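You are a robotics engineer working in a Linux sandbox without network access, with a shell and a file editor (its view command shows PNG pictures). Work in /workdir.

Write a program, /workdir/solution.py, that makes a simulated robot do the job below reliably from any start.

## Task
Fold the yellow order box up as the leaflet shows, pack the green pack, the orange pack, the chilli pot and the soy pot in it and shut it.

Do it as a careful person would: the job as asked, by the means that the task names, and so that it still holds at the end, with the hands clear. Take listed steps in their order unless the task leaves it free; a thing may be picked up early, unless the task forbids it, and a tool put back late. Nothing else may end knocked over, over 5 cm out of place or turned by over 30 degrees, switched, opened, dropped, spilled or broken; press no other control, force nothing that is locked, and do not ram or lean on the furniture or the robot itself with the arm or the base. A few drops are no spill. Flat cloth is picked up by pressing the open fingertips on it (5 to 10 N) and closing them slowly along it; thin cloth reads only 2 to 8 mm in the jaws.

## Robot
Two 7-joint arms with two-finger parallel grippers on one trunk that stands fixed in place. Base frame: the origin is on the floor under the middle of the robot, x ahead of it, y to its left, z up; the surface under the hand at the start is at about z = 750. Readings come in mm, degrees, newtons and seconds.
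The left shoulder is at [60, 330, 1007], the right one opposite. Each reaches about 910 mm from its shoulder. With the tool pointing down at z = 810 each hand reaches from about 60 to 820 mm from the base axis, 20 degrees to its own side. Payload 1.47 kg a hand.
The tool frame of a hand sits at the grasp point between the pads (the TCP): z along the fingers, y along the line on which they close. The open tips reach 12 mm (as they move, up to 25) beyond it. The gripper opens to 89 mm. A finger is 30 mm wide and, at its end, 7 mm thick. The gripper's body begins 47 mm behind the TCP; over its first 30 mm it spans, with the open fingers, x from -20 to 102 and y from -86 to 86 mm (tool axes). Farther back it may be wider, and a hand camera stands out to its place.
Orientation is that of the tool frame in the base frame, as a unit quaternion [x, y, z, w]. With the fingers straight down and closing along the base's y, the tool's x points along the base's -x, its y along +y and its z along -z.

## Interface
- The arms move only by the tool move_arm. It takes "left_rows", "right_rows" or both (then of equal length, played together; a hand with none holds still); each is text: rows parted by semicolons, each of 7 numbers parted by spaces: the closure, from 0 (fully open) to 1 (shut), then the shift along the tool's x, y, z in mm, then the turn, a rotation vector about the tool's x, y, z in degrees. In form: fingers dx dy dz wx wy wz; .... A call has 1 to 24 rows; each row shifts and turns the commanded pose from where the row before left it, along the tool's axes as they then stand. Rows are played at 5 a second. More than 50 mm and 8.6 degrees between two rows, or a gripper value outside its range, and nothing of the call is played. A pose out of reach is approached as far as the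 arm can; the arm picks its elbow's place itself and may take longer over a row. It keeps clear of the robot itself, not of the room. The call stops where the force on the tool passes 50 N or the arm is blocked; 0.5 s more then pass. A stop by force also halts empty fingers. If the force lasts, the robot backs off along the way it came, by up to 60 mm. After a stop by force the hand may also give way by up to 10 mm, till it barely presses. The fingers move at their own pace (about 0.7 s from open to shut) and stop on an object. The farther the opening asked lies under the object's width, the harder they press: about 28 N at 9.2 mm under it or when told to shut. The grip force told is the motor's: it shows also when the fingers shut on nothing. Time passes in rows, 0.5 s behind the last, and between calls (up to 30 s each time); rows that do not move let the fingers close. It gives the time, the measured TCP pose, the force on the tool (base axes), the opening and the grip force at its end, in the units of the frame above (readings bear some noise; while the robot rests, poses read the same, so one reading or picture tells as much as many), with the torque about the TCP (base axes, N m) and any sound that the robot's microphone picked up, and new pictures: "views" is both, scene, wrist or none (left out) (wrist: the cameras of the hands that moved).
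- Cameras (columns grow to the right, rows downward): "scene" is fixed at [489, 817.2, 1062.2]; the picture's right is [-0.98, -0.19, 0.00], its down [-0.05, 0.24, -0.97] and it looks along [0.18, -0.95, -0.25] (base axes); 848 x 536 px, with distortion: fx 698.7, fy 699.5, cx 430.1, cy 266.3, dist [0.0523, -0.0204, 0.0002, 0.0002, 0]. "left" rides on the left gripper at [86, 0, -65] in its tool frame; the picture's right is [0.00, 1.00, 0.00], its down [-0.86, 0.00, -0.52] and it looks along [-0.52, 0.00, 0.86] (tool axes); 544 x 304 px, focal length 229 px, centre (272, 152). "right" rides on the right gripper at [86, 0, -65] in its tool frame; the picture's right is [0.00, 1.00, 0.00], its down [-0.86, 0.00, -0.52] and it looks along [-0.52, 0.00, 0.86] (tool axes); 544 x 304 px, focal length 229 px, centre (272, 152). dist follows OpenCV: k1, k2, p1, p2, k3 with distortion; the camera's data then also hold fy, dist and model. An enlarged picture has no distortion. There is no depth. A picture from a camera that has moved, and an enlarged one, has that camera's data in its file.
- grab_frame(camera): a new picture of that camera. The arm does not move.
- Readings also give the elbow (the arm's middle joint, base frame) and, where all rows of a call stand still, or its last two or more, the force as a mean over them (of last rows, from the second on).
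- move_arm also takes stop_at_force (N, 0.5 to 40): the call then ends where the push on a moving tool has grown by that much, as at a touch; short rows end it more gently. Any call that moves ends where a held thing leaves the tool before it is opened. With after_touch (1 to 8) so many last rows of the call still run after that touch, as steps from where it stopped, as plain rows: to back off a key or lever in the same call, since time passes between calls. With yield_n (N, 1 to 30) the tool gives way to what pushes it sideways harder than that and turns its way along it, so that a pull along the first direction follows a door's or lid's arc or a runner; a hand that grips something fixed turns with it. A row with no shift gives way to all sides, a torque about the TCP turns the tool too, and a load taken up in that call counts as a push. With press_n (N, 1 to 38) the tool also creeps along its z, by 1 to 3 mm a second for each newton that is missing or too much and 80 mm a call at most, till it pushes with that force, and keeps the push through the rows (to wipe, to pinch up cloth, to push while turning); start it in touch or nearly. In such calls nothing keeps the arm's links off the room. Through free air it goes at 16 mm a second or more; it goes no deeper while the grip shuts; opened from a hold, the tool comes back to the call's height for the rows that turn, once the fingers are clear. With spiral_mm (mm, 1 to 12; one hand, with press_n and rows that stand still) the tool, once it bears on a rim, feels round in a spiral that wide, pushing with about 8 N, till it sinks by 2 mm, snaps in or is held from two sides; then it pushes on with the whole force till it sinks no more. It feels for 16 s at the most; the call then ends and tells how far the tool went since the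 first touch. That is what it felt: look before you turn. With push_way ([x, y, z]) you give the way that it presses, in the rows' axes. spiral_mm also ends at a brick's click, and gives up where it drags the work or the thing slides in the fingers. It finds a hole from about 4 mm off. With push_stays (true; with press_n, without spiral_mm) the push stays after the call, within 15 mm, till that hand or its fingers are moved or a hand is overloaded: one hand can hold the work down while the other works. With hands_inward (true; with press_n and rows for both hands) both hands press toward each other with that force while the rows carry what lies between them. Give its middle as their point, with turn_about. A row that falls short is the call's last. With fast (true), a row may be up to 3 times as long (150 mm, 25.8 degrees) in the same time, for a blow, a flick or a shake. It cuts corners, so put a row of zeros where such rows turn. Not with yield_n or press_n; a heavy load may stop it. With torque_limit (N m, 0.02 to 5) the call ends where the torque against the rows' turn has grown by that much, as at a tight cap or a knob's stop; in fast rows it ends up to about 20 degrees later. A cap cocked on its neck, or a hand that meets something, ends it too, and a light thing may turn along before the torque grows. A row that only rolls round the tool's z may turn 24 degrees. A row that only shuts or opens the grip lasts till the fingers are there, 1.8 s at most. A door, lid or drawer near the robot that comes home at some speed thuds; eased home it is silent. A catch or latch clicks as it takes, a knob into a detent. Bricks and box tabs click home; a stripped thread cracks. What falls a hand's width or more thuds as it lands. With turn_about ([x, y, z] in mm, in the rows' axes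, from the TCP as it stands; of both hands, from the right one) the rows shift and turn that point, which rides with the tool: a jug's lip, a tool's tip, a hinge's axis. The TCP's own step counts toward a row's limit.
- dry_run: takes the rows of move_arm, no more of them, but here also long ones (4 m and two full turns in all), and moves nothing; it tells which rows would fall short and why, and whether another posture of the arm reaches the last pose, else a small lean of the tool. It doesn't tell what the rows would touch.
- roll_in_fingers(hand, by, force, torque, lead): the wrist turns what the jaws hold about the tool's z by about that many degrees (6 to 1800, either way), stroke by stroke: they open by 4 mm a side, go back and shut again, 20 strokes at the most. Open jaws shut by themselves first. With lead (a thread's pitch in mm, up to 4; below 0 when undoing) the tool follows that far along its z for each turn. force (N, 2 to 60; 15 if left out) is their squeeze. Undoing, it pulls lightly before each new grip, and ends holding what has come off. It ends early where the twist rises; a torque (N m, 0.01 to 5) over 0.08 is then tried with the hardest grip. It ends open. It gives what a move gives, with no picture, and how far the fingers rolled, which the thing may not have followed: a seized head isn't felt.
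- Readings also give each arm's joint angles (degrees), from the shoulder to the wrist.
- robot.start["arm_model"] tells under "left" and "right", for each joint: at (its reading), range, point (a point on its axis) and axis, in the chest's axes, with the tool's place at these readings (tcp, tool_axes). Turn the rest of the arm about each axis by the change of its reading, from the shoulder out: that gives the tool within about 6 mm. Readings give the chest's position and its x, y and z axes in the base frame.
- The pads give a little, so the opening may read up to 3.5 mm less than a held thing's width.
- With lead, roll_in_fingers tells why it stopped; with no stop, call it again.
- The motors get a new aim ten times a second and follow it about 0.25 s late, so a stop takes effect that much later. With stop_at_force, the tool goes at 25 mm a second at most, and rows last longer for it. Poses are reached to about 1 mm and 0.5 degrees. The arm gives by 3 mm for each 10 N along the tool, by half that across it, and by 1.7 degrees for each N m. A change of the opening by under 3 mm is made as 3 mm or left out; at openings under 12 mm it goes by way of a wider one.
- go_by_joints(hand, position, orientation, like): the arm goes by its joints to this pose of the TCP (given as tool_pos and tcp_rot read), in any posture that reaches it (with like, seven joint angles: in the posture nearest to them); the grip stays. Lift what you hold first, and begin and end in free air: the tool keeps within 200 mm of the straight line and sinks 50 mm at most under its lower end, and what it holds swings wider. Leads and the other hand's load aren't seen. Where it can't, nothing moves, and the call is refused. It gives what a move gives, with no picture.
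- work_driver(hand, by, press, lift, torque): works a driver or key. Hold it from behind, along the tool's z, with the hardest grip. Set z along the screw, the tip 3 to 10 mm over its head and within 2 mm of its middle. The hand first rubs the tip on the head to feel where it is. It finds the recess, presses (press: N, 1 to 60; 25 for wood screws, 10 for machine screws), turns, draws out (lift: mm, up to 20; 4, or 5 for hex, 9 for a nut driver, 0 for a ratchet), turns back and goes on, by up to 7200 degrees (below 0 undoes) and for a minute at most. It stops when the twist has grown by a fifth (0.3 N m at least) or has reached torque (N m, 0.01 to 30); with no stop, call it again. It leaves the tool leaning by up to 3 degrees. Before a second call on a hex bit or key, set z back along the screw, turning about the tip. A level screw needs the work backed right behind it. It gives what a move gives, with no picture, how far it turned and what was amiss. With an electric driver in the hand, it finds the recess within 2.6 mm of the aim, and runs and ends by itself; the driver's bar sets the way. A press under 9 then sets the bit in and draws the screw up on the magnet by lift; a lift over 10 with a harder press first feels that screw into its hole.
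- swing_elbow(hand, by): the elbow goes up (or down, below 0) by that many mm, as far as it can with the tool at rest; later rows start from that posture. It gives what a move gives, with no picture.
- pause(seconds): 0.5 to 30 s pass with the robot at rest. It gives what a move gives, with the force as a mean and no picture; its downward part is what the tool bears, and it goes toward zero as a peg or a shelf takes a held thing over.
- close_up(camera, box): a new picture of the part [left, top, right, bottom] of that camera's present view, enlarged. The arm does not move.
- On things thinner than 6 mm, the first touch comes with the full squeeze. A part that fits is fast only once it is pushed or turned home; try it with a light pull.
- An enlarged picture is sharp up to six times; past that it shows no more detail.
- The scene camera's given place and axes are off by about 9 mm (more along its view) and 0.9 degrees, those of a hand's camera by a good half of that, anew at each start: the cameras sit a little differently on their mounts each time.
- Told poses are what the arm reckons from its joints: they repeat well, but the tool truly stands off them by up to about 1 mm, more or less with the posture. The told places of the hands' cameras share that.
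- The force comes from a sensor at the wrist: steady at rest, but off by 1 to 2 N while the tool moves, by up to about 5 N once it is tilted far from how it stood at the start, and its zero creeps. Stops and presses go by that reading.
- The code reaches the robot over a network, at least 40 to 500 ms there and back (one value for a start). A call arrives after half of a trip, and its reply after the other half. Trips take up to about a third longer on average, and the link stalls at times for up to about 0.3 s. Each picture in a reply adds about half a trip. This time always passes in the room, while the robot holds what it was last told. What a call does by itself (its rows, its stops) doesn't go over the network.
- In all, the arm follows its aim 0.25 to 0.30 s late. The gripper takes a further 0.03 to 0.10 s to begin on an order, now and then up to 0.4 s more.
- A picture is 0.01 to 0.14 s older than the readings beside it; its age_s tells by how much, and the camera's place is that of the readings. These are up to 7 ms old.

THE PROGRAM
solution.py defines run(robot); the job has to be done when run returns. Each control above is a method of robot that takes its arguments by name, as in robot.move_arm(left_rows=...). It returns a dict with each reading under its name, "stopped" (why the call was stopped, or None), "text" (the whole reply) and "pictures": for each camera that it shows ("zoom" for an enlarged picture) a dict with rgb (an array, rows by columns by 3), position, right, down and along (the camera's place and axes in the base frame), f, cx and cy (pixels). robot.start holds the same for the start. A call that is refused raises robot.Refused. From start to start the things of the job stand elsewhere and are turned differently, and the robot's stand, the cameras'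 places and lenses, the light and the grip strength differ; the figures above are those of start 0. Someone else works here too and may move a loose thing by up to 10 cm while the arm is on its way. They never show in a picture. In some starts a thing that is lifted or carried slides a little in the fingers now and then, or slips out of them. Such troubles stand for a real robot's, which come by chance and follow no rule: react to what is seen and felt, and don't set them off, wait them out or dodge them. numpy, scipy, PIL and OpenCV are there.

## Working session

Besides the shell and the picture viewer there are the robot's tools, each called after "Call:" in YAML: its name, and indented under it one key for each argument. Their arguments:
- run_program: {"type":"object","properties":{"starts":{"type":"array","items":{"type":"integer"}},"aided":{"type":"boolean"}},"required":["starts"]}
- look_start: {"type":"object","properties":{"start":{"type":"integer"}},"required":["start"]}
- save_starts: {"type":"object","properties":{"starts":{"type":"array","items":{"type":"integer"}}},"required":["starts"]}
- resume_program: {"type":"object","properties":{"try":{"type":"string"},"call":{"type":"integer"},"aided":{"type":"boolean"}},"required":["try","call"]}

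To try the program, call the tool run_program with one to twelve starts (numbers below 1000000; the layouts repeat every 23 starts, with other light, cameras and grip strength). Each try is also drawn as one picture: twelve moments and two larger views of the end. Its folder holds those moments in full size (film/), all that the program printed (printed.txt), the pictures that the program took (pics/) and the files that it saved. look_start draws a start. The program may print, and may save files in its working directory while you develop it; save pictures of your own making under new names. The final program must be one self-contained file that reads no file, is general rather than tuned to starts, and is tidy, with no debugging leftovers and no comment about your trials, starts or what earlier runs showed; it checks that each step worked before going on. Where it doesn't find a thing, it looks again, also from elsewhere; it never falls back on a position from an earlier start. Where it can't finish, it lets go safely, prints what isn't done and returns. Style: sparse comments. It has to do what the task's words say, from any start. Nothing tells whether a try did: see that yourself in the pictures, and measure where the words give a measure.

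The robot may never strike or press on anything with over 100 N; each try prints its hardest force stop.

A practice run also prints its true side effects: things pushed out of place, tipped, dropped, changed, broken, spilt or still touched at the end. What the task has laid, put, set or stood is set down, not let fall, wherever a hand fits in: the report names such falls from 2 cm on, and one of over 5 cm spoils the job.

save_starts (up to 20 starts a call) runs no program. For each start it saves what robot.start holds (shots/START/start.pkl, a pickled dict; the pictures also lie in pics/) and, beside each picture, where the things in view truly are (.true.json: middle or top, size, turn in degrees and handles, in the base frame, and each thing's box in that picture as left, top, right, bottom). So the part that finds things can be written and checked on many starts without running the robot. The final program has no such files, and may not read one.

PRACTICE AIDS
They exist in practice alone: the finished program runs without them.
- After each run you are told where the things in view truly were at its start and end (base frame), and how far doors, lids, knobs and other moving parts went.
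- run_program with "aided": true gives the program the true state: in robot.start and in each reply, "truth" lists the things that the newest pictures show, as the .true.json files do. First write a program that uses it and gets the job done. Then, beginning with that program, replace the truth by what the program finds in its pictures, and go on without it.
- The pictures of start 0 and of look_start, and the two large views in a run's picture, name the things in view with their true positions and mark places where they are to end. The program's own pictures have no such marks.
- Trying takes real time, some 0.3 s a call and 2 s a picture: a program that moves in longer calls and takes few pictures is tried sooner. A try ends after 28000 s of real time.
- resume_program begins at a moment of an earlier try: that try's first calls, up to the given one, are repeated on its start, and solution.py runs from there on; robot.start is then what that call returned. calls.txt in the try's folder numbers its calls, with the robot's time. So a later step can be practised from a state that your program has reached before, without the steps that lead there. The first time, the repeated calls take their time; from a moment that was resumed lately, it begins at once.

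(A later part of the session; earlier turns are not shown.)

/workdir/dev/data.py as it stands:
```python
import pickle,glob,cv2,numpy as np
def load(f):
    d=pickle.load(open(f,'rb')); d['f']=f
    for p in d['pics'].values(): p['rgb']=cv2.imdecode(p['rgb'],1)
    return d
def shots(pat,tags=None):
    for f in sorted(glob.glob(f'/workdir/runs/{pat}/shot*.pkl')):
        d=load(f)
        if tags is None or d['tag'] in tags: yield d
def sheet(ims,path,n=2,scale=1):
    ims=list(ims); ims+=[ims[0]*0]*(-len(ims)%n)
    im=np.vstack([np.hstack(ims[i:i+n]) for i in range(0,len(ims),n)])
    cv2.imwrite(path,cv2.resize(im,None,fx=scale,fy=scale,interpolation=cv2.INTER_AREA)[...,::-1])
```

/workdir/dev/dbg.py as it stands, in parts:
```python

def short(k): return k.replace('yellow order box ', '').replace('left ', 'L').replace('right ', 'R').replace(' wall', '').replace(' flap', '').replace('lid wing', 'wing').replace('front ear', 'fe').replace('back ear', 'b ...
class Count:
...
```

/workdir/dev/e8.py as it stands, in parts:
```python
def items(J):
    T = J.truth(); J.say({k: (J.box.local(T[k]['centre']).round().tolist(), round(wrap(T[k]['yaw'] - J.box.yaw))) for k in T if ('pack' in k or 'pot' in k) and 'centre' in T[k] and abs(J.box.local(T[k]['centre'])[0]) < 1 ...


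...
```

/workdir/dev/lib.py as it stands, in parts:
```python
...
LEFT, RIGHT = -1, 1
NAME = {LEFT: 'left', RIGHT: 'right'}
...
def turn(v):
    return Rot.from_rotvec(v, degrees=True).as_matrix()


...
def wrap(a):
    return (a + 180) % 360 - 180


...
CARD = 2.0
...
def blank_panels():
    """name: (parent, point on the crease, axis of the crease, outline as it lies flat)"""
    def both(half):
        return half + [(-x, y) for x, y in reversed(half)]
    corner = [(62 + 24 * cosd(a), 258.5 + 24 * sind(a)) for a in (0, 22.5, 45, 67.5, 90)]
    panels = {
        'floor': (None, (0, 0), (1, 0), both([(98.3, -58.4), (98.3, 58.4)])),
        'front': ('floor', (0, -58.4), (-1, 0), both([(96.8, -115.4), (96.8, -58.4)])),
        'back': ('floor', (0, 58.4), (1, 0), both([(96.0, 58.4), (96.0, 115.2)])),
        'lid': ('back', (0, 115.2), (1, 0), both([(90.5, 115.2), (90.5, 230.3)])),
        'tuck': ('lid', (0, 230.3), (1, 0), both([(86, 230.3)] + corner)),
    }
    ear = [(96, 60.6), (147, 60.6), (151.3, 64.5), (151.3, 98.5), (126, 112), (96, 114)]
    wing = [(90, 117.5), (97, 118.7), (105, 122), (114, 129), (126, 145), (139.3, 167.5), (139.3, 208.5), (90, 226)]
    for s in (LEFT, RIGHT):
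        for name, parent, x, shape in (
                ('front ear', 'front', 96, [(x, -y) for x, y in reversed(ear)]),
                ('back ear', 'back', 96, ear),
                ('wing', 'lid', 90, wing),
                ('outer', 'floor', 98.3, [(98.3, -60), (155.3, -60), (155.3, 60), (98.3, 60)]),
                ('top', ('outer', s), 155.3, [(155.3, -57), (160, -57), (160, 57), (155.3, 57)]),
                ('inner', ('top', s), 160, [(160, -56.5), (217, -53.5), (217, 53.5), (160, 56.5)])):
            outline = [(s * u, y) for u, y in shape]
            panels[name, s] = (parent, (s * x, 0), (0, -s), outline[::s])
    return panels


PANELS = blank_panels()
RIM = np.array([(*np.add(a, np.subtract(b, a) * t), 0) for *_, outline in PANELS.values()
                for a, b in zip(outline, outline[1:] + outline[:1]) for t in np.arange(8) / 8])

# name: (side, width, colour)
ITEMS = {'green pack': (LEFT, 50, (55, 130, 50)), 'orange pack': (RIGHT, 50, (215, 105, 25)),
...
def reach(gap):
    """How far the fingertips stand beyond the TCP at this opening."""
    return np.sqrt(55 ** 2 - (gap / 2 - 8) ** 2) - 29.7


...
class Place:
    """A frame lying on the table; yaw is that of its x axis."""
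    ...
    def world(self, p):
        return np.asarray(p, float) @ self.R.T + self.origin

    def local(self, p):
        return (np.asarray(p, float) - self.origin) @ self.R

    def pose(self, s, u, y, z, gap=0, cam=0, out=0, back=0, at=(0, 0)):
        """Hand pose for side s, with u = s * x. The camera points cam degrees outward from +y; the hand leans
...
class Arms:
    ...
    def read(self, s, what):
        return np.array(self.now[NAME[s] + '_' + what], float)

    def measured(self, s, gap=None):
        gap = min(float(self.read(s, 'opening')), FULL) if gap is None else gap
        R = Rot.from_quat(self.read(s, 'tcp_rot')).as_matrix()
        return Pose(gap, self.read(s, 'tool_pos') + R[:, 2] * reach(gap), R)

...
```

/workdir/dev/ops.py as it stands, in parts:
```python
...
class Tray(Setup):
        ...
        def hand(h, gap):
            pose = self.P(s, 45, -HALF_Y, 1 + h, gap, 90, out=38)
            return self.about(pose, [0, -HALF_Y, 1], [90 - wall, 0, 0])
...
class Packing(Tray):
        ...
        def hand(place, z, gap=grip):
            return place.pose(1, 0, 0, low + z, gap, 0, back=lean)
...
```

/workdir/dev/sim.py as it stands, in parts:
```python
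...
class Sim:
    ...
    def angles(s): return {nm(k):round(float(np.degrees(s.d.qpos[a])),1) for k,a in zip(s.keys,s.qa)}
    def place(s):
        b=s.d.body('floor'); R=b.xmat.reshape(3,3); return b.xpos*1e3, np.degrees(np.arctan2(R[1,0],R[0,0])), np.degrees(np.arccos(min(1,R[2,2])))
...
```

View /workdir/tmp/a.png

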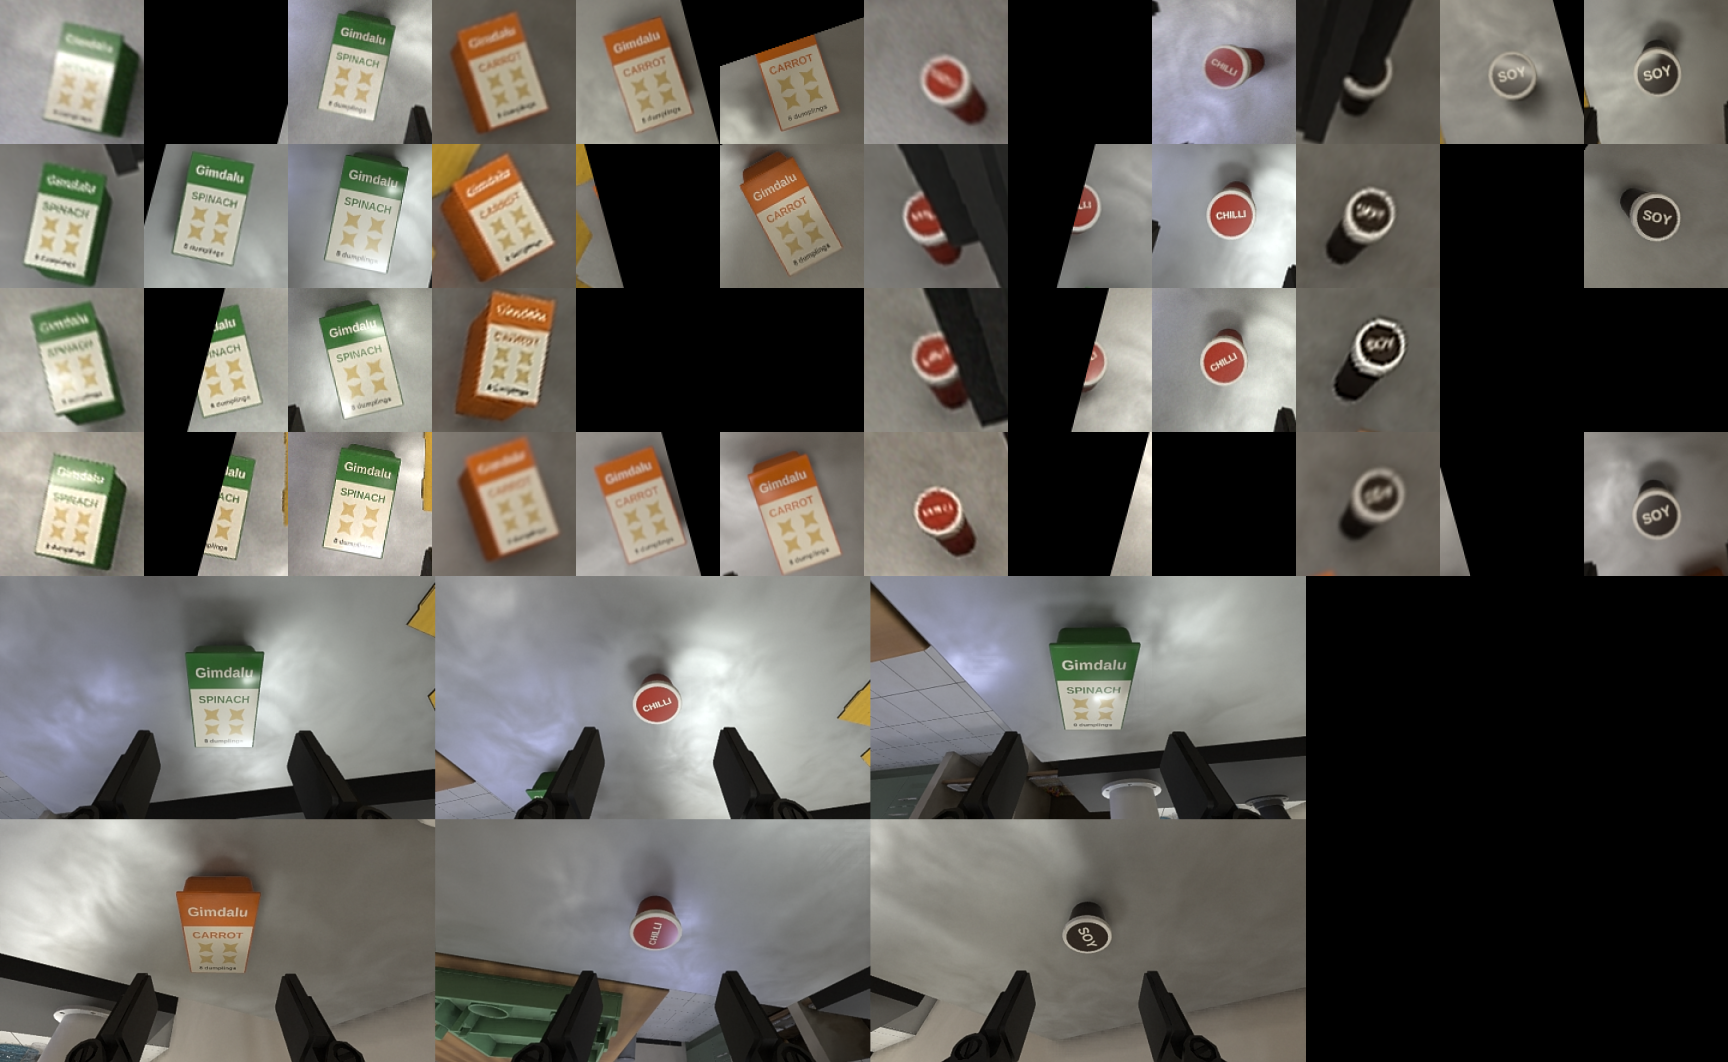

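```bash
cd /workdir && python3 - <<'E'
s=open('dev/lib.py').read()
s=s.replace("    return Rot.from_rotvec(v, degrees=True).as_matrix()","    return cv2.Rodrigues(np.radians(np.asarray(v, float)))[0]")
open('dev/lib.py','w').write(s)
E
cat > dev/see.py <<'E'


# ---------------------------------------------------------------- pictures

def hand_parts(pose):
    """Corners of convex parts that together cover a hand."""
    g, r = pose.gap / 2, reach(pose.gap)
    parts = [[(a * x, b * y, z) for a in (-1, 1) for x, y, z in shape] for b in (-1, 1) for shape in (
        [(16, g, r), (16, g + 8, r), (16, g, r - 48), (16, g + 8, r - 48), (10, g + 14, r - 13), (10, g + 14, r - 48)],
        [(15, g + 2, r - 38), (15, g + 20, r - 38), (15, 0, -60), (8, g + 52, r - 62), (8, g + 52, r - 82)])]
    parts.append([(a * x, b * y, z) for a in (-1, 1) for b in (-1, 1) for x, y, z in ((25, 52, -47), (45, 50, -260))])
    parts.append([(x, b * 17, z) for b in (-1, 1) for x, z in ((75, -62), (115, -70), (115, -110), (30, -130))])
    return [np.array(part) @ pose.R.T + pose.tcp for part in parts]


class View:
    """A hand camera's picture, white-balanced, with its yellow pixels and those that the hands hide."""

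    def __init__(self, s, picture, hands, mount):
        self.s, self.picture, self.mount = s, picture, mount
        rgb = picture['rgb'].astype(np.float32)
        self.hidden = self.cover(hand_parts(hands[s])[:4] + hand_parts(hands[-s]))
        self.hidden = cv2.dilate(self.hidden, np.ones((5, 5), np.uint8) if mount.any() else np.ones((21, 21), np.uint8))
        top, low = rgb.max(axis=2), rgb.min(axis=2)
        grey = (low > 0.7 * top) & (low > 40) & (top < 245) & (self.hidden == 0)
        tint = np.median(rgb[grey] / rgb[grey][:, 1:2], axis=0) if grey.sum() > 2000 else 1
        self.rgb = (rgb / tint).astype(np.float32)
        r, g, b = cv2.split(cv2.GaussianBlur(self.rgb, (0, 0), 0.7))
        self.chroma = g - b
        self.yellow = ((g - b > 0.45 * (g + 8)) & (g > 0.6 * r) & (g < 0.98 * r)).astype(np.float32)
        self.vote = (2 * self.yellow - 1) * (self.hidden == 0)

    def project(self, points):
        p = self.picture
        axes = np.column_stack([p['right'], p['down'], p['along']])
        q = ((points - np.asarray(p['position'])) @ axes - self.mount[:3]) @ turn(self.mount[3:] / 10)
        return q[..., :2] / np.maximum(q[..., 2:], 5) * p['f'] + [p['cx'] - 0.5, p['cy'] - 0.5]

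    def cover(self, parts):
        mask = np.zeros(self.picture['rgb'].shape[:2], np.uint8)
        corners = np.round(self.project(np.vstack(parts)) * 8).astype(np.int32)
        for part in np.split(corners, np.cumsum([len(part) for part in parts])[:-1]):
            cv2.fillConvexPoly(mask, cv2.convexHull(part), 1, shift=3)
        return mask


def pick(image, at, outside=0):
    return cv2.remap(image, at.astype(np.float32), None, cv2.INTER_LINEAR, borderValue=outside)


def plane(place, z, half, step):
    """Points of a level square round the place; the first index runs along its x."""
    g = np.arange(-(half // step), half // step + 1) * step
    return place.world(np.dstack([*np.meshgrid(g, g, indexing='ij'), np.full((len(g), len(g)), z)]))


def panel_frames(box, angles):
    frames = {None: (box.R, box.world([0, 0, CARD / 2]))}
    for name, (parent, point, axis, _) in PANELS.items():
        R, t = frames[parent]
        fold, point = turn(np.multiply([*axis, 0], angles.get(name, 0))), np.array([*point, 0])
        frames[name] = R @ fold, t + R @ (point - fold @ point)
    return frames


def panel_corners(box, angles):
    frames = panel_frames(box, angles)
    return [np.array(outline) @ frames[name][0][:, :2].T + frames[name][1] for name, (*_, outline) in PANELS.items()]


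def panel_edges(box, angles):
    """For points all along the panels' outlines: place, direction of the edge and normal of the panel."""
    frames, rows = panel_frames(box, angles), []
    for name, (points, directions) in EDGES.items():
        R, t = frames[name]
        rows.append([points @ R.T + t, directions @ R.T, np.broadcast_to(R[:, 2], points.shape)])
    return np.concatenate(rows, axis=1)


def find_blank(views, z):
    """Best place for the flat blank anywhere on the table."""
    step, best = 6, (-np.inf, None)
    shape = np.zeros((101, 101), np.float32)
    for *_, outline in PANELS.values():
        cv2.fillPoly(shape, [np.int32(np.round(np.array(outline)[:, ::-1] / step + 50))], 1)
    shape += 0.5 * (shape - cv2.dilate(shape, np.ones((9, 9), np.uint8)))
    for yaw in range(-180, 180, 8):
        grid = plane(Place(500, 0, z, yaw), CARD, 620, step)
        votes = np.clip(sum(pick(view.vote, view.project(grid)) for view in views), -1, 1)
        score = cv2.filter2D(votes, -1, shape, borderType=cv2.BORDER_CONSTANT)
        i = np.unravel_index(score.argmax(), score.shape)
        best = max(best, (score[i], Place(*grid[i][:2], z, yaw)), key=lambda entry: entry[0])
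    return best[1]


class Shape:
    """Fits the box's place, and the angles of the creases named, to its outline in the pictures."""

    def __init__(self, views, box, angles, creases=()):
        self.views, self.z, self.angles, self.creases = views, box.origin[2], angles, list(creases)
        self.guess = np.array([*box.origin[:2], box.yaw] + [angles.get(name, 0) for name in creases], float)
        self.values = self.guess

    def model(self, values=None):
        x, y, yaw, *angles = self.values if values is None else values
        return Place(x, y, self.z, yaw), {**self.angles, **dict(zip(self.creases, angles))}

    def overlap(self, values):
        corners = panel_corners(*self.model(values))
        doubt = 0.4 * np.abs(values - self.guess)[3:].sum()
        return sum(cv2.sumElems(view.vote * view.cover(corners))[0] for view in self.views) - doubt

    def search(self):
        best, unit = self.overlap(self.values), np.diag([1, 1, 0.4] + [1.5] * len(self.creases))
        ways = [*unit[:2], unit[0] + unit[1], unit[0] - unit[1], *unit[2:]]
        for step in (4, 48, 24, 12, 6, 3, 1.5):
            for _ in range(8):
                before = best
                for way in ways:
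                    for values in (self.values + step * way, self.values - step * way):
                        score = self.overlap(values)
                        if score > best:
                            best, self.values = score, values
                if best == before:
                    break
        return self

    def match_edges(self, view, span):
        """Which outline points border the background, their outward normals and how far out the picture has them."""
        points, directions, _ = panel_edges(*self.model())
        cover, at = view.cover(panel_corners(*self.model())).astype(np.float32), view.project(points)
        out = (view.project(points + directions) - at) @ [[0, 1], [-1, 0]]
        out /= np.linalg.norm(out, axis=1, keepdims=True) + 1e-9
        out *= np.sign(np.diff(pick(cover, at[:, None] + out[:, None] * [[2], [-2]])) + 1e-6)
        t = np.arange(-span - 2.5, span + 2.6, 0.5)
        line = at[:, None] + out[:, None] * t[:, None]
        model, yellow, chroma = pick(cover, line), pick(view.yellow, line), pick(view.chroma, line)
        drop = yellow[:, :-10] + yellow[:, 3:-7] - yellow[:, 7:-3] - yellow[:, 10:] - 0.03 * np.abs(t[5:-5])
        k = drop.argmax(axis=1)
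        near = np.take_along_axis(chroma, k[:, None] + np.arange(1, 10), axis=1)
        share = (near - near[:, -1:]) / np.maximum(near[:, :1] - near[:, -1:], 1)
        offset = t[k + 1] - 0.25 + 0.5 * np.clip(share, 0, 1).sum(axis=1)
        border = (model[:, (t < -0.9) & (t > -4)].min(axis=1) > 0.5) & (model[:, (t > 1.4) & (t < 4)].max(axis=1) < 0.5)
        border &= pick(view.hidden, line, 1).max(axis=1) == 0
        use = border & (drop.max(axis=1) > 1.2)
        return use, out[use], (at * out).sum(axis=1)[use] + offset[use], border.sum()

    def refine(self, mounts=()):
        """Least squares on the outline; the cameras' mounts, if given, are fitted too. Sets `quality`,
        the share of the outline that lies where the model has it."""
        n = len(self.values)
        for span in (7, 4, 2.5):
            matches, start = [self.match_edges(view, span) for view in self.views], self.values

            def misses(x):
                for mount, values in zip(mounts, x[n:].reshape(-1, 6)):
                    mount[:] = values
                points, _, normals = panel_edges(*self.model(x[:n]))
                rows = []
                for view, (use, out, seen, _) in zip(self.views, matches):
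                    faces = [(view.project(points[use] + side * normals[use]) * out).sum(axis=1) for side in (-1, 1)]
                    rows.append(np.maximum(*faces) - seen)
                return np.concatenate(rows + [(x[:n] - start) / 20, x[n:] / 8])
            fit = least_squares(misses, np.concatenate([self.values, *mounts]), loss='soft_l1', f_scale=0.4, max_nfev=12)
            self.values, left = fit.x[:n], misses(fit.x)[:-len(fit.x)]
        self.quality = (np.abs(left) < 1.5).sum() / max(sum(match[3] for match in matches), 60)
        self.left = left
        return self
E
python3 - <<'E'
s=open('/workdir/dev/lib.py').read()
a=s.index("RIM = np.array"); b=s.index("# name: (side")
s=s[:a].replace("PANELS = blank_panels()\n",'''def along_outline(outline, step=7):
    points, directions = [], []
    for a, b in zip(outline, outline[1:] + outline[:1]):
        a, way = np.array([*a, 0]), np.array([*np.subtract(b, a), 0])
        n = max(1, round(np.linalg.norm(way) / step))
        points += [a + way * (k + 0.5) / n for k in range(n)]
        directions += [way / np.linalg.norm(way)] * n
    return np.array(points), np.array(directions)


PANELS = blank_panels()
''')+'''EDGES = {name: along_outline(panel[3]) for name, panel in PANELS.items()}
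RIM = np.vstack([points for points, _ in EDGES.values()])

'''+s[b:]
open('/workdir/dev/lib.py','w').write(s)
E
cat > dev/v1.py <<'E'
import sys,time; sys.path.insert(0,'/workdir/dev')
from data import *
for f in ('lib','see'): exec(open(f'/workdir/dev/{f}.py').read())
def hands(n):
    A=Arms.__new__(Arms); A.now=n; return {s:A.measured(s) for s in NAME}
def views(d,mounts,which=NAME): return [View(s,d['pics'][NAME[s]],hands(d['now']),mounts[s]) for s in which if NAME[s] in d['pics']]
def draw(v,model=None,k=1):
    im=np.clip(v.rgb,0,255).astype(np.uint8); im[v.hidden>0]=im[v.hidden>0]//2+np.uint8([0,0,90])
    im=cv2.resize(im,None,fx=k,fy=k,interpolation=cv2.INTER_CUBIC)
    if model:
        for c in panel_corners(*model): cv2.polylines(im,[np.int32(((v.project(c)+.5)*k-.5)*8)],True,(255,0,0),1,cv2.LINE_AA,3)
    return im
if __name__=='__main__':
  ims=[]
  for i in range(40):
    st=pickle.load(open(f'/workdir/shots/{i}/start.pkl','rb')); import json
    T={t['name']:t for g in glob.glob(f'/workdir/shots/{i}/pics/*.true.json') for t in (lambda x:x if isinstance(x,list) else x.get('things'))(json.load(open(g)))}['yellow order box']
    M={s:np.zeros(6) for s in NAME}; t0=time.time()
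    V=views({'pics':st['pictures'],'now':st},M); b=find_blank(V,750); t1=time.time(); S=Shape(V,b,{}).search().refine(); c=S.model()[0]
    print(i,(b.origin[:2]-T['centre'][:2]).round(),round(wrap(b.yaw-T['yaw'])),(c.origin[:2]-T['centre'][:2]).round(),round(wrap(c.yaw-T['yaw']),1),'q %.2f n %d t %.1f %.1f'%(S.quality,len(S.left),t1-t0,time.time()-t1), end=' | ' if i%2==0 else '\n')
    if i<4: ims+=[draw(v,S.model()) for v in V]
  sheet(ims,'/workdir/tmp/a.png',4,.8)
E
python3 dev/v1.py
```

```text
0 [5. 1.] 4 [5. 4.] 0.4 q 0.69 n 346 t 0.2 0.1 | 1 [-0.  6.] -1 [1. 4.] 0.7 q 0.64 n 297 t 0.2 0.1
2 [-7.  9.] 4 [-5.  9.] 0.2 q 0.53 n 315 t 0.2 0.1 | 3 [-6. -8.] 3 [-1. -3.] 0.4 q 0.43 n 234 t 0.2 0.1
4 [2. 8.] -3 [ 5. -1.] -0.4 q 0.37 n 230 t 0.2 0.1 | 5 [16. -4.] 3 [11. -1.] -0.2 q 0.41 n 259 t 0.2 0.1
6 [  6. -11.] 1 [-1. -8.] -0.9 q 0.40 n 249 t 0.2 0.1 | 7 [-5. -1.] -1 [-8. -5.] 0.4 q 0.55 n 175 t 0.2 0.1
8 [-3. -9.] 4 [-0. -6.] 1.1 q 0.67 n 296 t 0.2 0.1 | 9 [-2.  4.] 2 [1. 1.] 0.6 q 0.65 n 238 t 0.2 0.1
10 [-1.  8.] 0 [-0.  8.] -0.3 q 0.55 n 235 t 0.2 0.1 | 11 [ 3. -1.] -2 [ 3. -3.] -0.6 q 0.48 n 275 t 0.2 0.1
12 [ 0. -6.] 1 [ 3. -4.] 0.1 q 0.62 n 366 t 0.2 0.1 | 13 [ 5. -2.] -2 [ 1. -7.] -0.3 q 0.44 n 208 t 0.2 0.1
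14 [0. 9.] -2 [-1. -0.] 0.2 q 0.63 n 321 t 0.2 0.1 | 15 [-5. -2.] 1 [-0.  4.] -0.6 q 0.75 n 218 t 0.2 0.1
16 [10.  1.] 0 [6. 0.] 0.5 q 0.61 n 277 t 0.2 0.1 | 17 [ 4. -4.] 2 [2. 1.] -0.3 q 0.77 n 320 t 0.2 0.1
18 [ 3. -2.] 4 [4. 1.] 1.0 q 0.60 n 332 t 0.2 0.1 | 19 [12.  3.] -3 [11.  2.] 0.4 q 0.74 n 247 t 0.2 0.1
20 [-0. -2.] 3 [3. 0.] 0.3 q 0.57 n 227 t 0.2 0.1 | 21 [5. 1.] 0 [9. 2.] 0.2 q 0.60 n 187 t 0.2 0.1
22 [-1.  1.] 3 [1. 3.] 0.4 q 0.76 n 348 t 0.2 0.1 | 23 [11.  3.] 4 [10.  4.] 1.0 q 0.50 n 254 t 0.2 0.1
24 [-4. -2.] -1 [ 1. -3.] 0.7 q 0.53 n 265 t 0.2 0.1 | 25 [-2. -2.] 4 [-0.  2.] 0.4 q 0.65 n 324 t 0.2 0.1
26 [ 2. -6.] 3 [4. 2.] -0.5 q 0.69 n 366 t 0.2 0.1 | 27 [ 1. -0.] -3 [-1. -5.] 0.9 q 0.61 n 294 t 0.2 0.1
28 [ 8. -2.] 3 [5. 7.] 0.2 q 0.63 n 316 t 0.2 0.1 | 29 [3. 6.] 1 [4. 6.] -0.3 q 0.50 n 270 t 0.2 0.1
30 [1. 4.] -1 [2. 5.] 0.1 q 0.73 n 368 t 0.2 0.1 | 31 [-4.  3.] 4 [-0.  2.] 0.5 q 0.53 n 204 t 0.2 0.1
32 [ 1. -4.] 2 [ 1. -3.] 0.3 q 0.84 n 201 t 0.2 0.1 | 33 [-6.  5.] 0 [-1.  7.] 0.1 q 0.59 n 333 t 0.2 0.1
34 [4. 5.] -2 [-0. -2.] 0.2 q 0.60 n 285 t 0.2 0.1 | 35 [ 8. -2.] 1 [10.  0.] -0.2 q 0.96 n 268 t 0.2 0.1
36 [-5.  6.] -2 [-3. -0.] 0.3 q 0.39 n 249 t 0.2 0.1 | 37 [4. 1.] -2 [ 4. -5.] 1.0 q 0.66 n 278 t 0.2 0.1
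38 [-5. -8.] 1 [-4. -4.] -0.4 q 0.63 n 335 t 0.2 0.1 | 39 [5. 4.] 0 [7. 0.] 0.2 q 0.65 n 254 t 0.2 0.1
```

View /workdir/tmp/a.png

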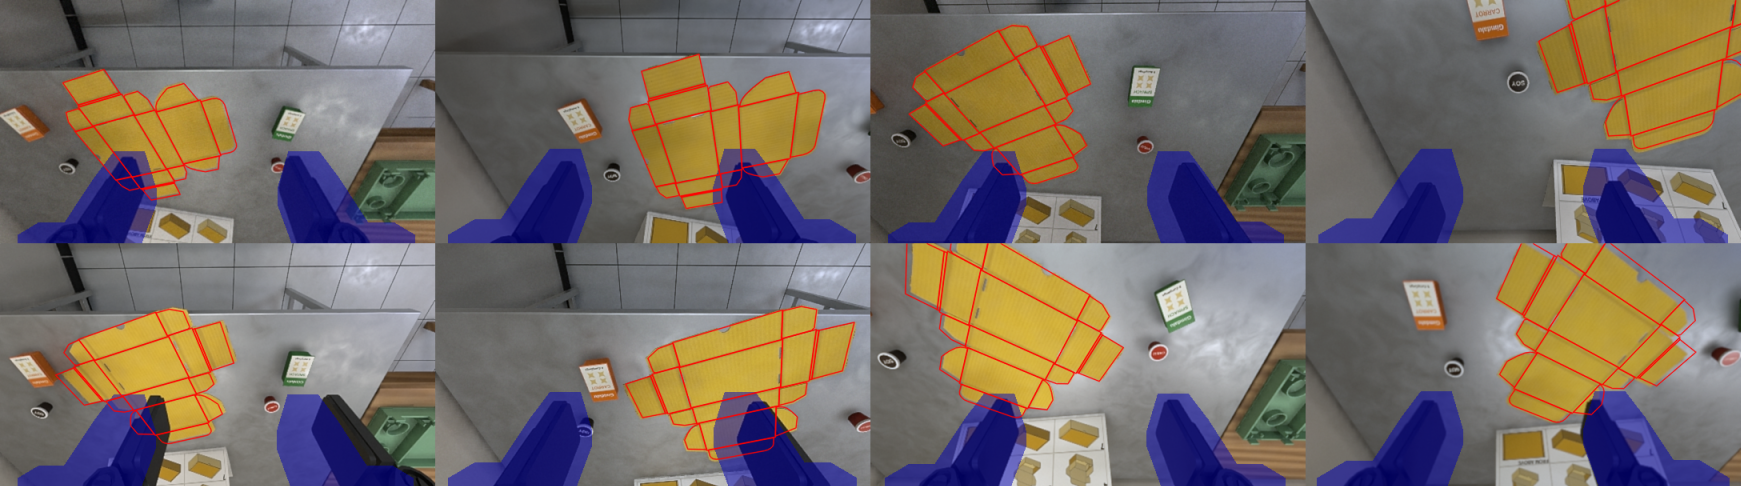

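```bash
cd /workdir && cat > dev/v2.py <<'E'
from v1 import *
B=lambda n:[(n,s) for s in NAME]
EARS=B('front ear')+B('back ear')
EXP={'flat':({},[]),'creased':({'back':22},['back']),'front':({'front':65},['front','back']),
 'back':({'back':95,**dict.fromkeys(B('back ear'),-25)},['front','back','lid']+B('back ear')),
 'ears':({'front':55,'back':85,**dict.fromkeys(EARS,80)},['front','back','lid']+EARS),
 'tray':(dict.fromkeys(['front','back']+EARS+B('outer')+B('top')+B('inner'),90),['lid']),
 'packed':({},['lid']),'flaps':({'tuck':75,**dict.fromkeys(B('wing'),100)},['lid','tuck']+B('wing')),'shut':({'lid':90,'tuck':90,**dict.fromkeys(B('wing'),92)},['lid'])}
def sh(k): return k if isinstance(k,str) else NAME[k[1]][0].upper()+{'front ear':'fe','back ear':'be'}.get(k[0],k[0])
def calib(D):
    M={s:np.zeros(6) for s in NAME}; z=D[0]['box'][2]
    V=views(D[0],M)+views(D[1],M); S=Shape(V,find_blank(V,z),{}).search().refine(list(M.values()))
    V=views(D[0],M)+views(D[1],M); S=Shape(V,S.model()[0],{}).refine(list(M.values()))
    return M,S
if __name__=='__main__':
  ims=[]
  for run in sorted(glob.glob('/workdir/runs/'+sys.argv[1])):
    D=list(shots(run.split('/')[-1])); t0=time.time(); M,S=calib(D); box=S.model()[0]; T=D[0]['T0']['yellow order box']
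    print(run[-11:],*[M[s].round(1) for s in NAME],'err',(box.origin[:2]-T['centre'][:2]).round(1),round(wrap(box.yaw-T['yaw']),1),'q %.2f rms %.2f t %.1f'%(S.quality,np.median(abs(S.left)),time.time()-t0))
    ang={}
    for d in D[2:]:
        if d['tag'] not in EXP or 'yellow order box' not in d['T']: continue
        e,free=EXP[d['tag']]; ang.update(e); V=views(d,M,[LEFT] if d['tag']=='front' else NAME); T=d['T']['yellow order box']; t0=time.time()
        box=Place(*d['box']) if d['tag']!='flat' else find_blank(V,d['box'][2])
        S=Shape(V,box,ang,free).search().refine(); box,ang=S.model()
        tr={**d['ang'],**{k:v['now'] for k,v in ((k.replace('yellow order box ', '').replace('left ', 'L').replace('right ', 'R').replace(' wall', '').replace(' flap', '').replace('lid wing', 'wing').replace('front ear', 'fe').replace('back ear', 'be'),v) for k,v in d['T'].items()) if 'now' in v}}
        if d['tag']!='flat' or len(sys.argv)>2: print('  ',d['tag'],Place(*T['centre'],T['yaw']).local(box.origin)[:2].round(1),round(wrap(box.yaw-T['yaw']),1),'q %.2f n %d'%(S.quality,len(S.left)),' '.join('%s %d/%d'%(sh(k),round(ang[k]),round(tr.get(sh(k),0))) for k in free),'t %.1f'%(time.time()-t0))
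        if d['tag'] not in('flat','creased','packed') and len(ims)<12: ims+=[draw(v,S.model(),2)[60:,250:850] for v in V][:2]
  sheet(ims,'/workdir/tmp/a.png',4,.75)
E
cd dev; python3 v2.py '034*'
```

```text
/034_start0 [ 5.1 -0.9 -7.6 -3.5 -3.6  4.5] [-0.9 -3.9 -2.1 -2.2 -3.1 -1.4] err [0.8 0.6] 0.3 q 0.97 rms 0.30 t 0.9
   creased [0.1 1.3] 0.2 q 0.95 n 397 back 23/61 t 0.1
   front [1.  2.2] -0.2 q 0.93 n 168 front 71/70 back 23/23 t 0.1
   back [-0.  0.] -0.2 q 0.93 n 384 front 57/70 back 100/164 lid 8/10 Lbe -37/-38 Rbe -38/-40 t 0.2
   ears [-0.   0.3] -0.6 q 0.88 n 409 front 58/51 back 77/82 lid 16/9 Lfe 84/86 Rfe 85/83 Lbe 95/82 Rbe 103/81 t 0.3
   tray [-1.   1.7] 0.4 q 0.95 n 501 lid 5/6 t 0.1
   packed [-1.1  0.8] 0.3 q 0.89 n 504 lid 6/7 t 0.1
   flaps [-0.6  1.7] -0.4 q 0.94 n 428 lid 8/9 tuck 73/72 Lwing 124/104 Rwing 109/96 t 0.2
   shut [-0.6  0.7] -0.2 q 0.94 n 421 lid 90/91 t 0.1
034_start19 [ 2.5 -3.3 -0.7  1.1 -4.7 -0.7] [ 0.3 -7.4 -2.4  3.7 -0.9  3.1] err [ 0.7 -2. ] 0.0 q 0.96 rms 0.23 t 0.8
   creased [0.9 1. ] -0.1 q 0.95 n 398 back 23/62 t 0.1
   front [2.2 0.8] 0.6 q 0.94 n 171 front 70/69 back 22/23 t 0.1
034_start21 [-1.1 -2.5 -2.5 -6.1 -0.7 -2.9] [-0.9 -9.4 -2.9 -0.6  3.9 -3.3] err [ 0.4 -0.1] 0.4 q 0.93 rms 0.28 t 0.8
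   creased [0.2 0.6] 0.5 q 0.91 n 397 back 23/63 t 0.1
   front [0.8 1.7] 0.9 q 0.95 n 173 front 70/70 back 23/23 t 0.1
   back [-0.1  0.6] 0.6 q 0.88 n 364 front 59/70 back 92/161 lid -1/0 Lbe -28/-30 Rbe -29/-30 t 0.2
   back [-0.3  0.3] 0.4 q 0.93 n 365 front 59/70 back 74/161 lid 3/0 Lbe -14/-16 Rbe -12/-16 t 0.2
   ears [-0.8 -0.3] 0.2 q 0.93 n 333 front 61/60 back 75/76 lid 1/0 Lfe 82/83 Rfe 80/82 Lbe 84/76 Rbe 91/76 t 0.2
/034_start9 [-2.8 -1.4  8.7 -1.3 -4.6 -2.5] [-0.1 -0.  -3.8  4.5 -1.9 -1.1] err [0.5 0. ] -0.1 q 0.94 rms 0.36 t 0.9
   creased [-0.8  0. ] -0.2 q 0.87 n 396 back 23/62 t 0.1
   front [1.1 0.4] -0.1 q 0.86 n 154 front 71/67 back 22/23 t 0.1
   back [-0.7  0.1] -0.0 q 0.86 n 402 front 56/67 back 92/160 lid -1/1 Lbe -29/-31 Rbe -31/-31 t 0.2
   back [-0.8  0.9] -0.3 q 0.90 n 377 front 58/67 back 72/160 lid 1/-1 Lbe -13/-15 Rbe -13/-15 t 0.2
   back [-0.3  0.2] 0.5 q 0.88 n 358 front 58/67 back 78/160 lid 2/-1 Lbe -17/-21 Rbe -18/-21 t 0.2
   ears [-1.2  0.4] 0.4 q 0.89 n 341 front 61/56 back 76/77 lid 2/-1 Lfe 80/83 Rfe 85/83 Lbe 83/78 Rbe 104/78 t 0.3
   tray [-1.1  2.3] 0.1 q 0.93 n 338 lid 0/1 t 0.1
   packed [-1.2  2.3] 0.1 q 0.94 n 346 lid 1/1 t 0.1
   flaps [-0.1  0.7] 0.4 q 0.96 n 441 lid 7/9 tuck 73/71 Lwing 131/104 Rwing 127/96 t 0.2
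   shut [-0.6  0.4] 0.4 q 0.94 n 442 lid 90/91 t 0.1
```

View /workdir/tmp/a.png

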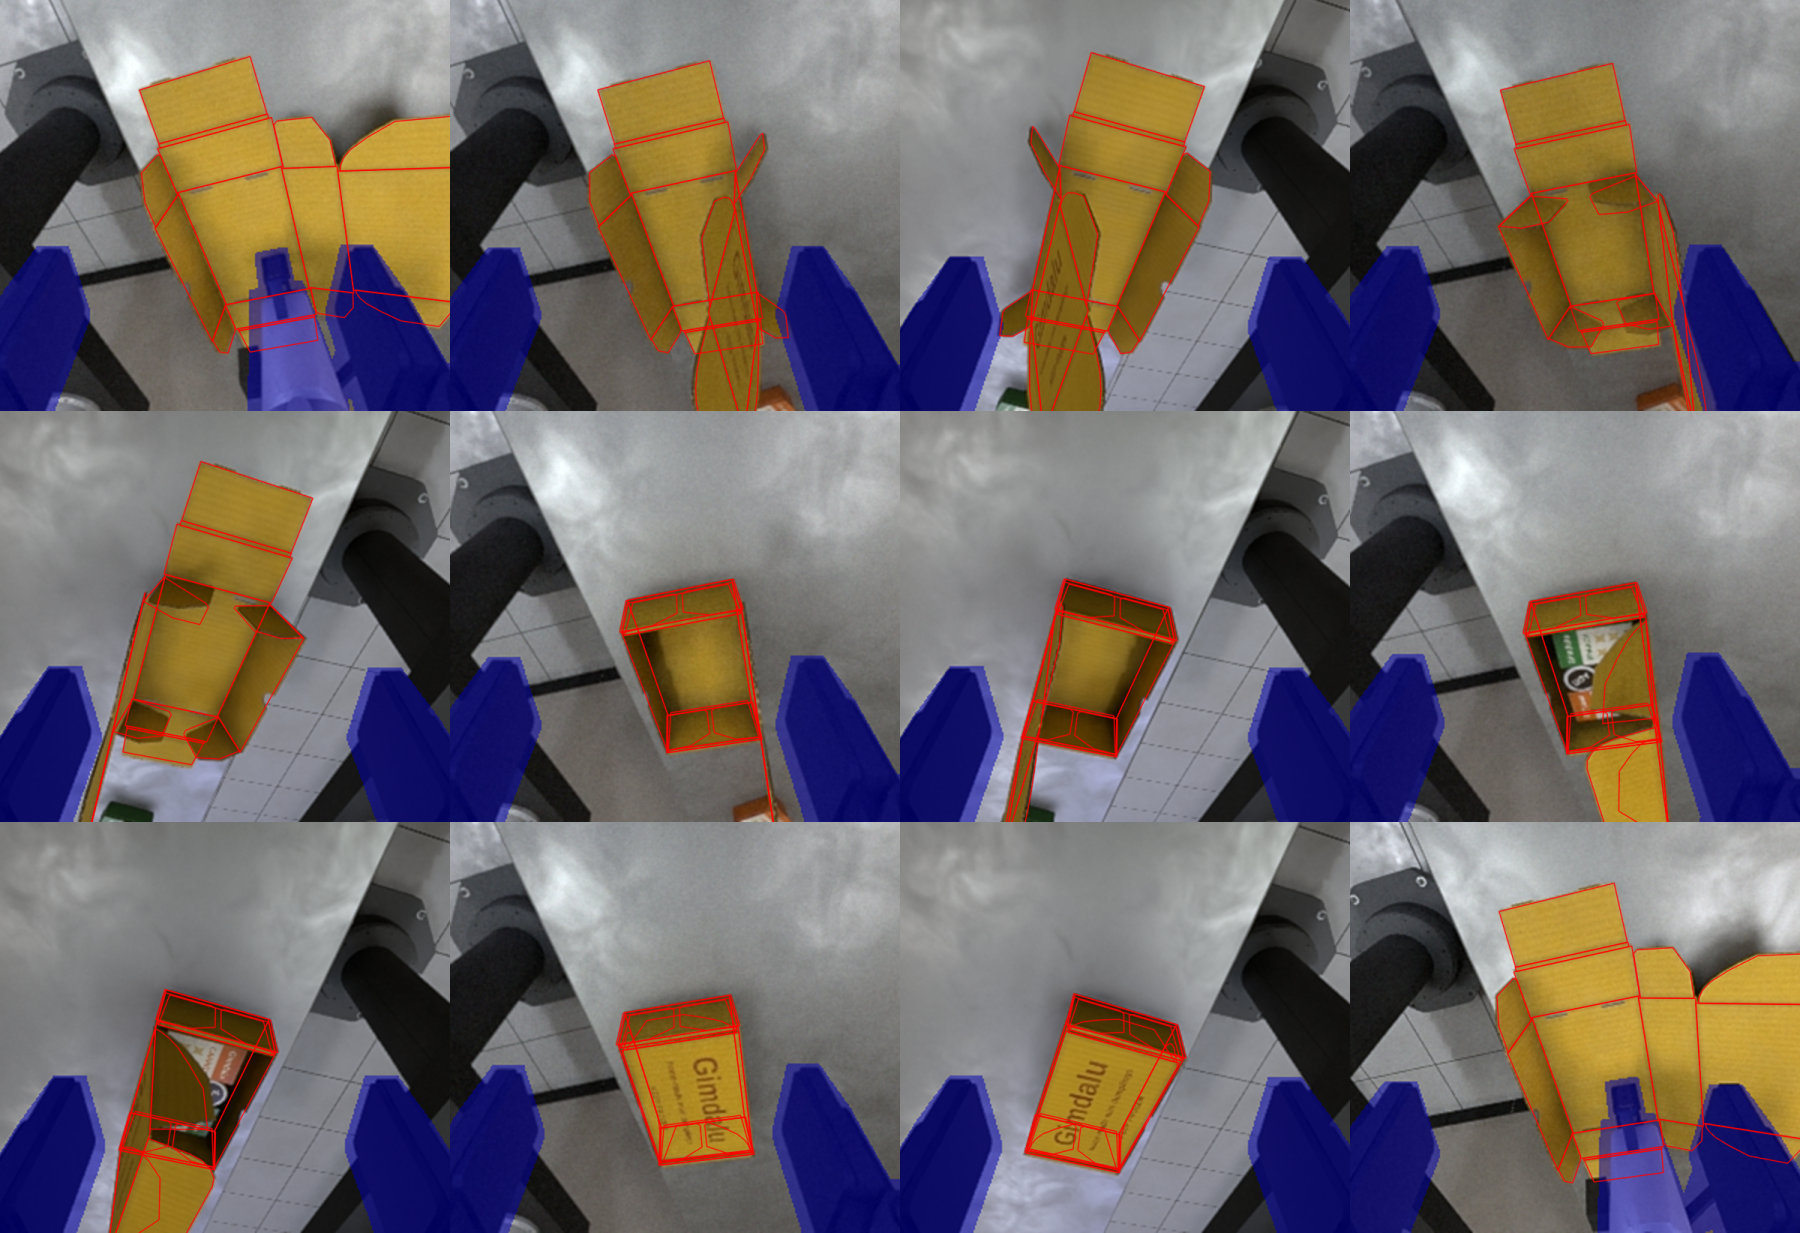

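```bash
cd /workdir/dev && cat >> see.py <<'E'


def flap_angle(views, box, angles, name):
    """The angle at which a flap's free edges lie best on edges in the pictures; it may stand in front of other card."""
    points, directions = EDGES[name]
    free = np.abs(points[:, 0]) > 100

    def contrast(angle):
        R, t = panel_frames(box, {**angles, name: angle})[name]
        total = 0
        for view in views:
            at = view.project(points[free] @ R.T + t)
            out = (view.project((points + directions)[free] @ R.T + t) - at) @ [[0, 1], [-1, 0]]
            line = at[:, None] + out[:, None] / np.linalg.norm(out, axis=1)[:, None, None] * [[-1.5], [0], [1.5]]
            total += np.minimum(np.ptp(np.log(pick(view.rgb[..., 1], line) + 10), axis=1), 0.4).mean()
        return total
    return max(range(-40, 121, 2), key=contrast)
E
python3 - <<'E'
s=open('v2.py').read()
s=s.replace("90),['lid']),\n 'packed':({},['lid'])","90),['back','lid','tuck']),\n 'packed':({},['back','lid','tuck'])").replace("['lid','tuck']+B('wing')","['back','lid','tuck']+B('wing')")
s=s.replace("box,ang=S.model()\n","box,ang=S.model()\n        if d['tag']=='ears': ang.update({k:flap_angle(V,box,ang,k) for k in EARS})\n        if d['tag']=='flaps': ang.update({k:flap_angle(V,box,ang,k) for k in B('wing')})\n")
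open('v2.py','w').write(s)
E
python3 v2.py '034*' | grep -v "creased\|front \[\|back \["
```

```text
/034_start0 [ 5.1 -0.9 -7.6 -3.5 -3.6  4.5] [-0.9 -3.9 -2.1 -2.2 -3.1 -1.4] err [0.8 0.6] 0.3 q 0.97 rms 0.30 t 0.9
   ears [-0.   0.3] -0.6 q 0.88 n 409 front 58/51 back 77/82 lid 16/9 Lfe 84/86 Rfe 84/83 Lbe 80/82 Rbe 80/81 t 0.4
   tray [-1.   2.3] 0.2 q 0.86 n 485 back 91/91 lid 5/6 tuck -5/-1 t 0.2
   packed [-1.   2.1] 0.2 q 0.81 n 416 back 92/89 lid 3/7 tuck -4/-1 t 0.1
   flaps [-0.5  2.3] -0.5 q 0.92 n 442 back 91/89 lid 6/9 tuck 73/72 Lwing 102/104 Rwing 96/96 t 0.3
   shut [-0.5  1.2] -0.3 q 0.96 n 457 lid 89/91 t 0.1
034_start19 [ 2.5 -3.3 -0.7  1.1 -4.7 -0.7] [ 0.3 -7.4 -2.4  3.7 -0.9  3.1] err [ 0.7 -2. ] 0.0 q 0.96 rms 0.23 t 0.9
034_start21 [-1.1 -2.5 -2.5 -6.1 -0.7 -2.9] [-0.9 -9.4 -2.9 -0.6  3.9 -3.3] err [ 0.4 -0.1] 0.4 q 0.93 rms 0.28 t 0.9
   ears [-0.8 -0.3] 0.2 q 0.93 n 333 front 61/60 back 75/76 lid 1/0 Lfe 82/83 Rfe 82/82 Lbe 74/76 Rbe 74/76 t 0.4
/034_start9 [-2.8 -1.4  8.7 -1.3 -4.6 -2.5] [-0.1 -0.  -3.8  4.5 -1.9 -1.1] err [0.5 0. ] -0.1 q 0.94 rms 0.36 t 0.8
   ears [-1.2  0.4] 0.4 q 0.89 n 341 front 61/56 back 76/77 lid 2/-1 Lfe 82/83 Rfe 82/83 Lbe 76/78 Rbe 76/78 t 0.4
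   tray [-1.3  2. ] 0.1 q 0.92 n 346 back 89/87 lid 2/1 tuck -2/0 t 0.2
   packed [-1.3  2. ] 0.1 q 0.91 n 356 back 89/89 lid 2/1 tuck -2/0 t 0.2
   flaps [0.2 1.9] 0.4 q 0.90 n 422 back 92/89 lid 5/9 tuck 71/71 Lwing -2/104 Rwing -4/96 t 0.4
   shut [-0.6  1.5] 0.3 q 0.96 n 489 lid 89/91 t 0.1
```

```bash
cd /workdir/dev && cat > v3.py <<'E'
from v2 import *
ims=[]
for r in ('034_start0','034_start9'):
    D=list(shots(r)); M,S=calib(D)
    d=[d for d in D if d['tag']=='tray'][0]; T=d['T']['yellow order box']; V=views(d,M)
    print({k[17:]:(v['centre'],v.get('now')) for k,v in d['T'].items() if 'front wall' in k or 'back wall' in k or 'outer' in k or k.endswith('box')})
    ang={**EXP['tray'][0]}; S=Shape(V,Place(*T['centre'][:2],d['box'][2],T['yaw']),ang,['back','lid','tuck']).search().refine()
    ims+=[draw(v,S.model(),6)[750:1650,1250:2000] for v in V]
sheet(ims,'/workdir/tmp/a.png',4,.6)
E
python3 v3.py
```

```text
{'': ([496.0, -24.0, 751.0], None), 'left outer wall': ([501.0, 75.0, 780.0], 89.6), 'right outer wall': ([491.0, -122.0, 780.0], 89.5)}
{'': ([480.0, -20.0, 751.0], None), 'left outer wall': ([478.0, 79.0, 780.0], 89.5), 'right outer wall': ([482.0, -118.0, 780.0], 89.5)}
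```

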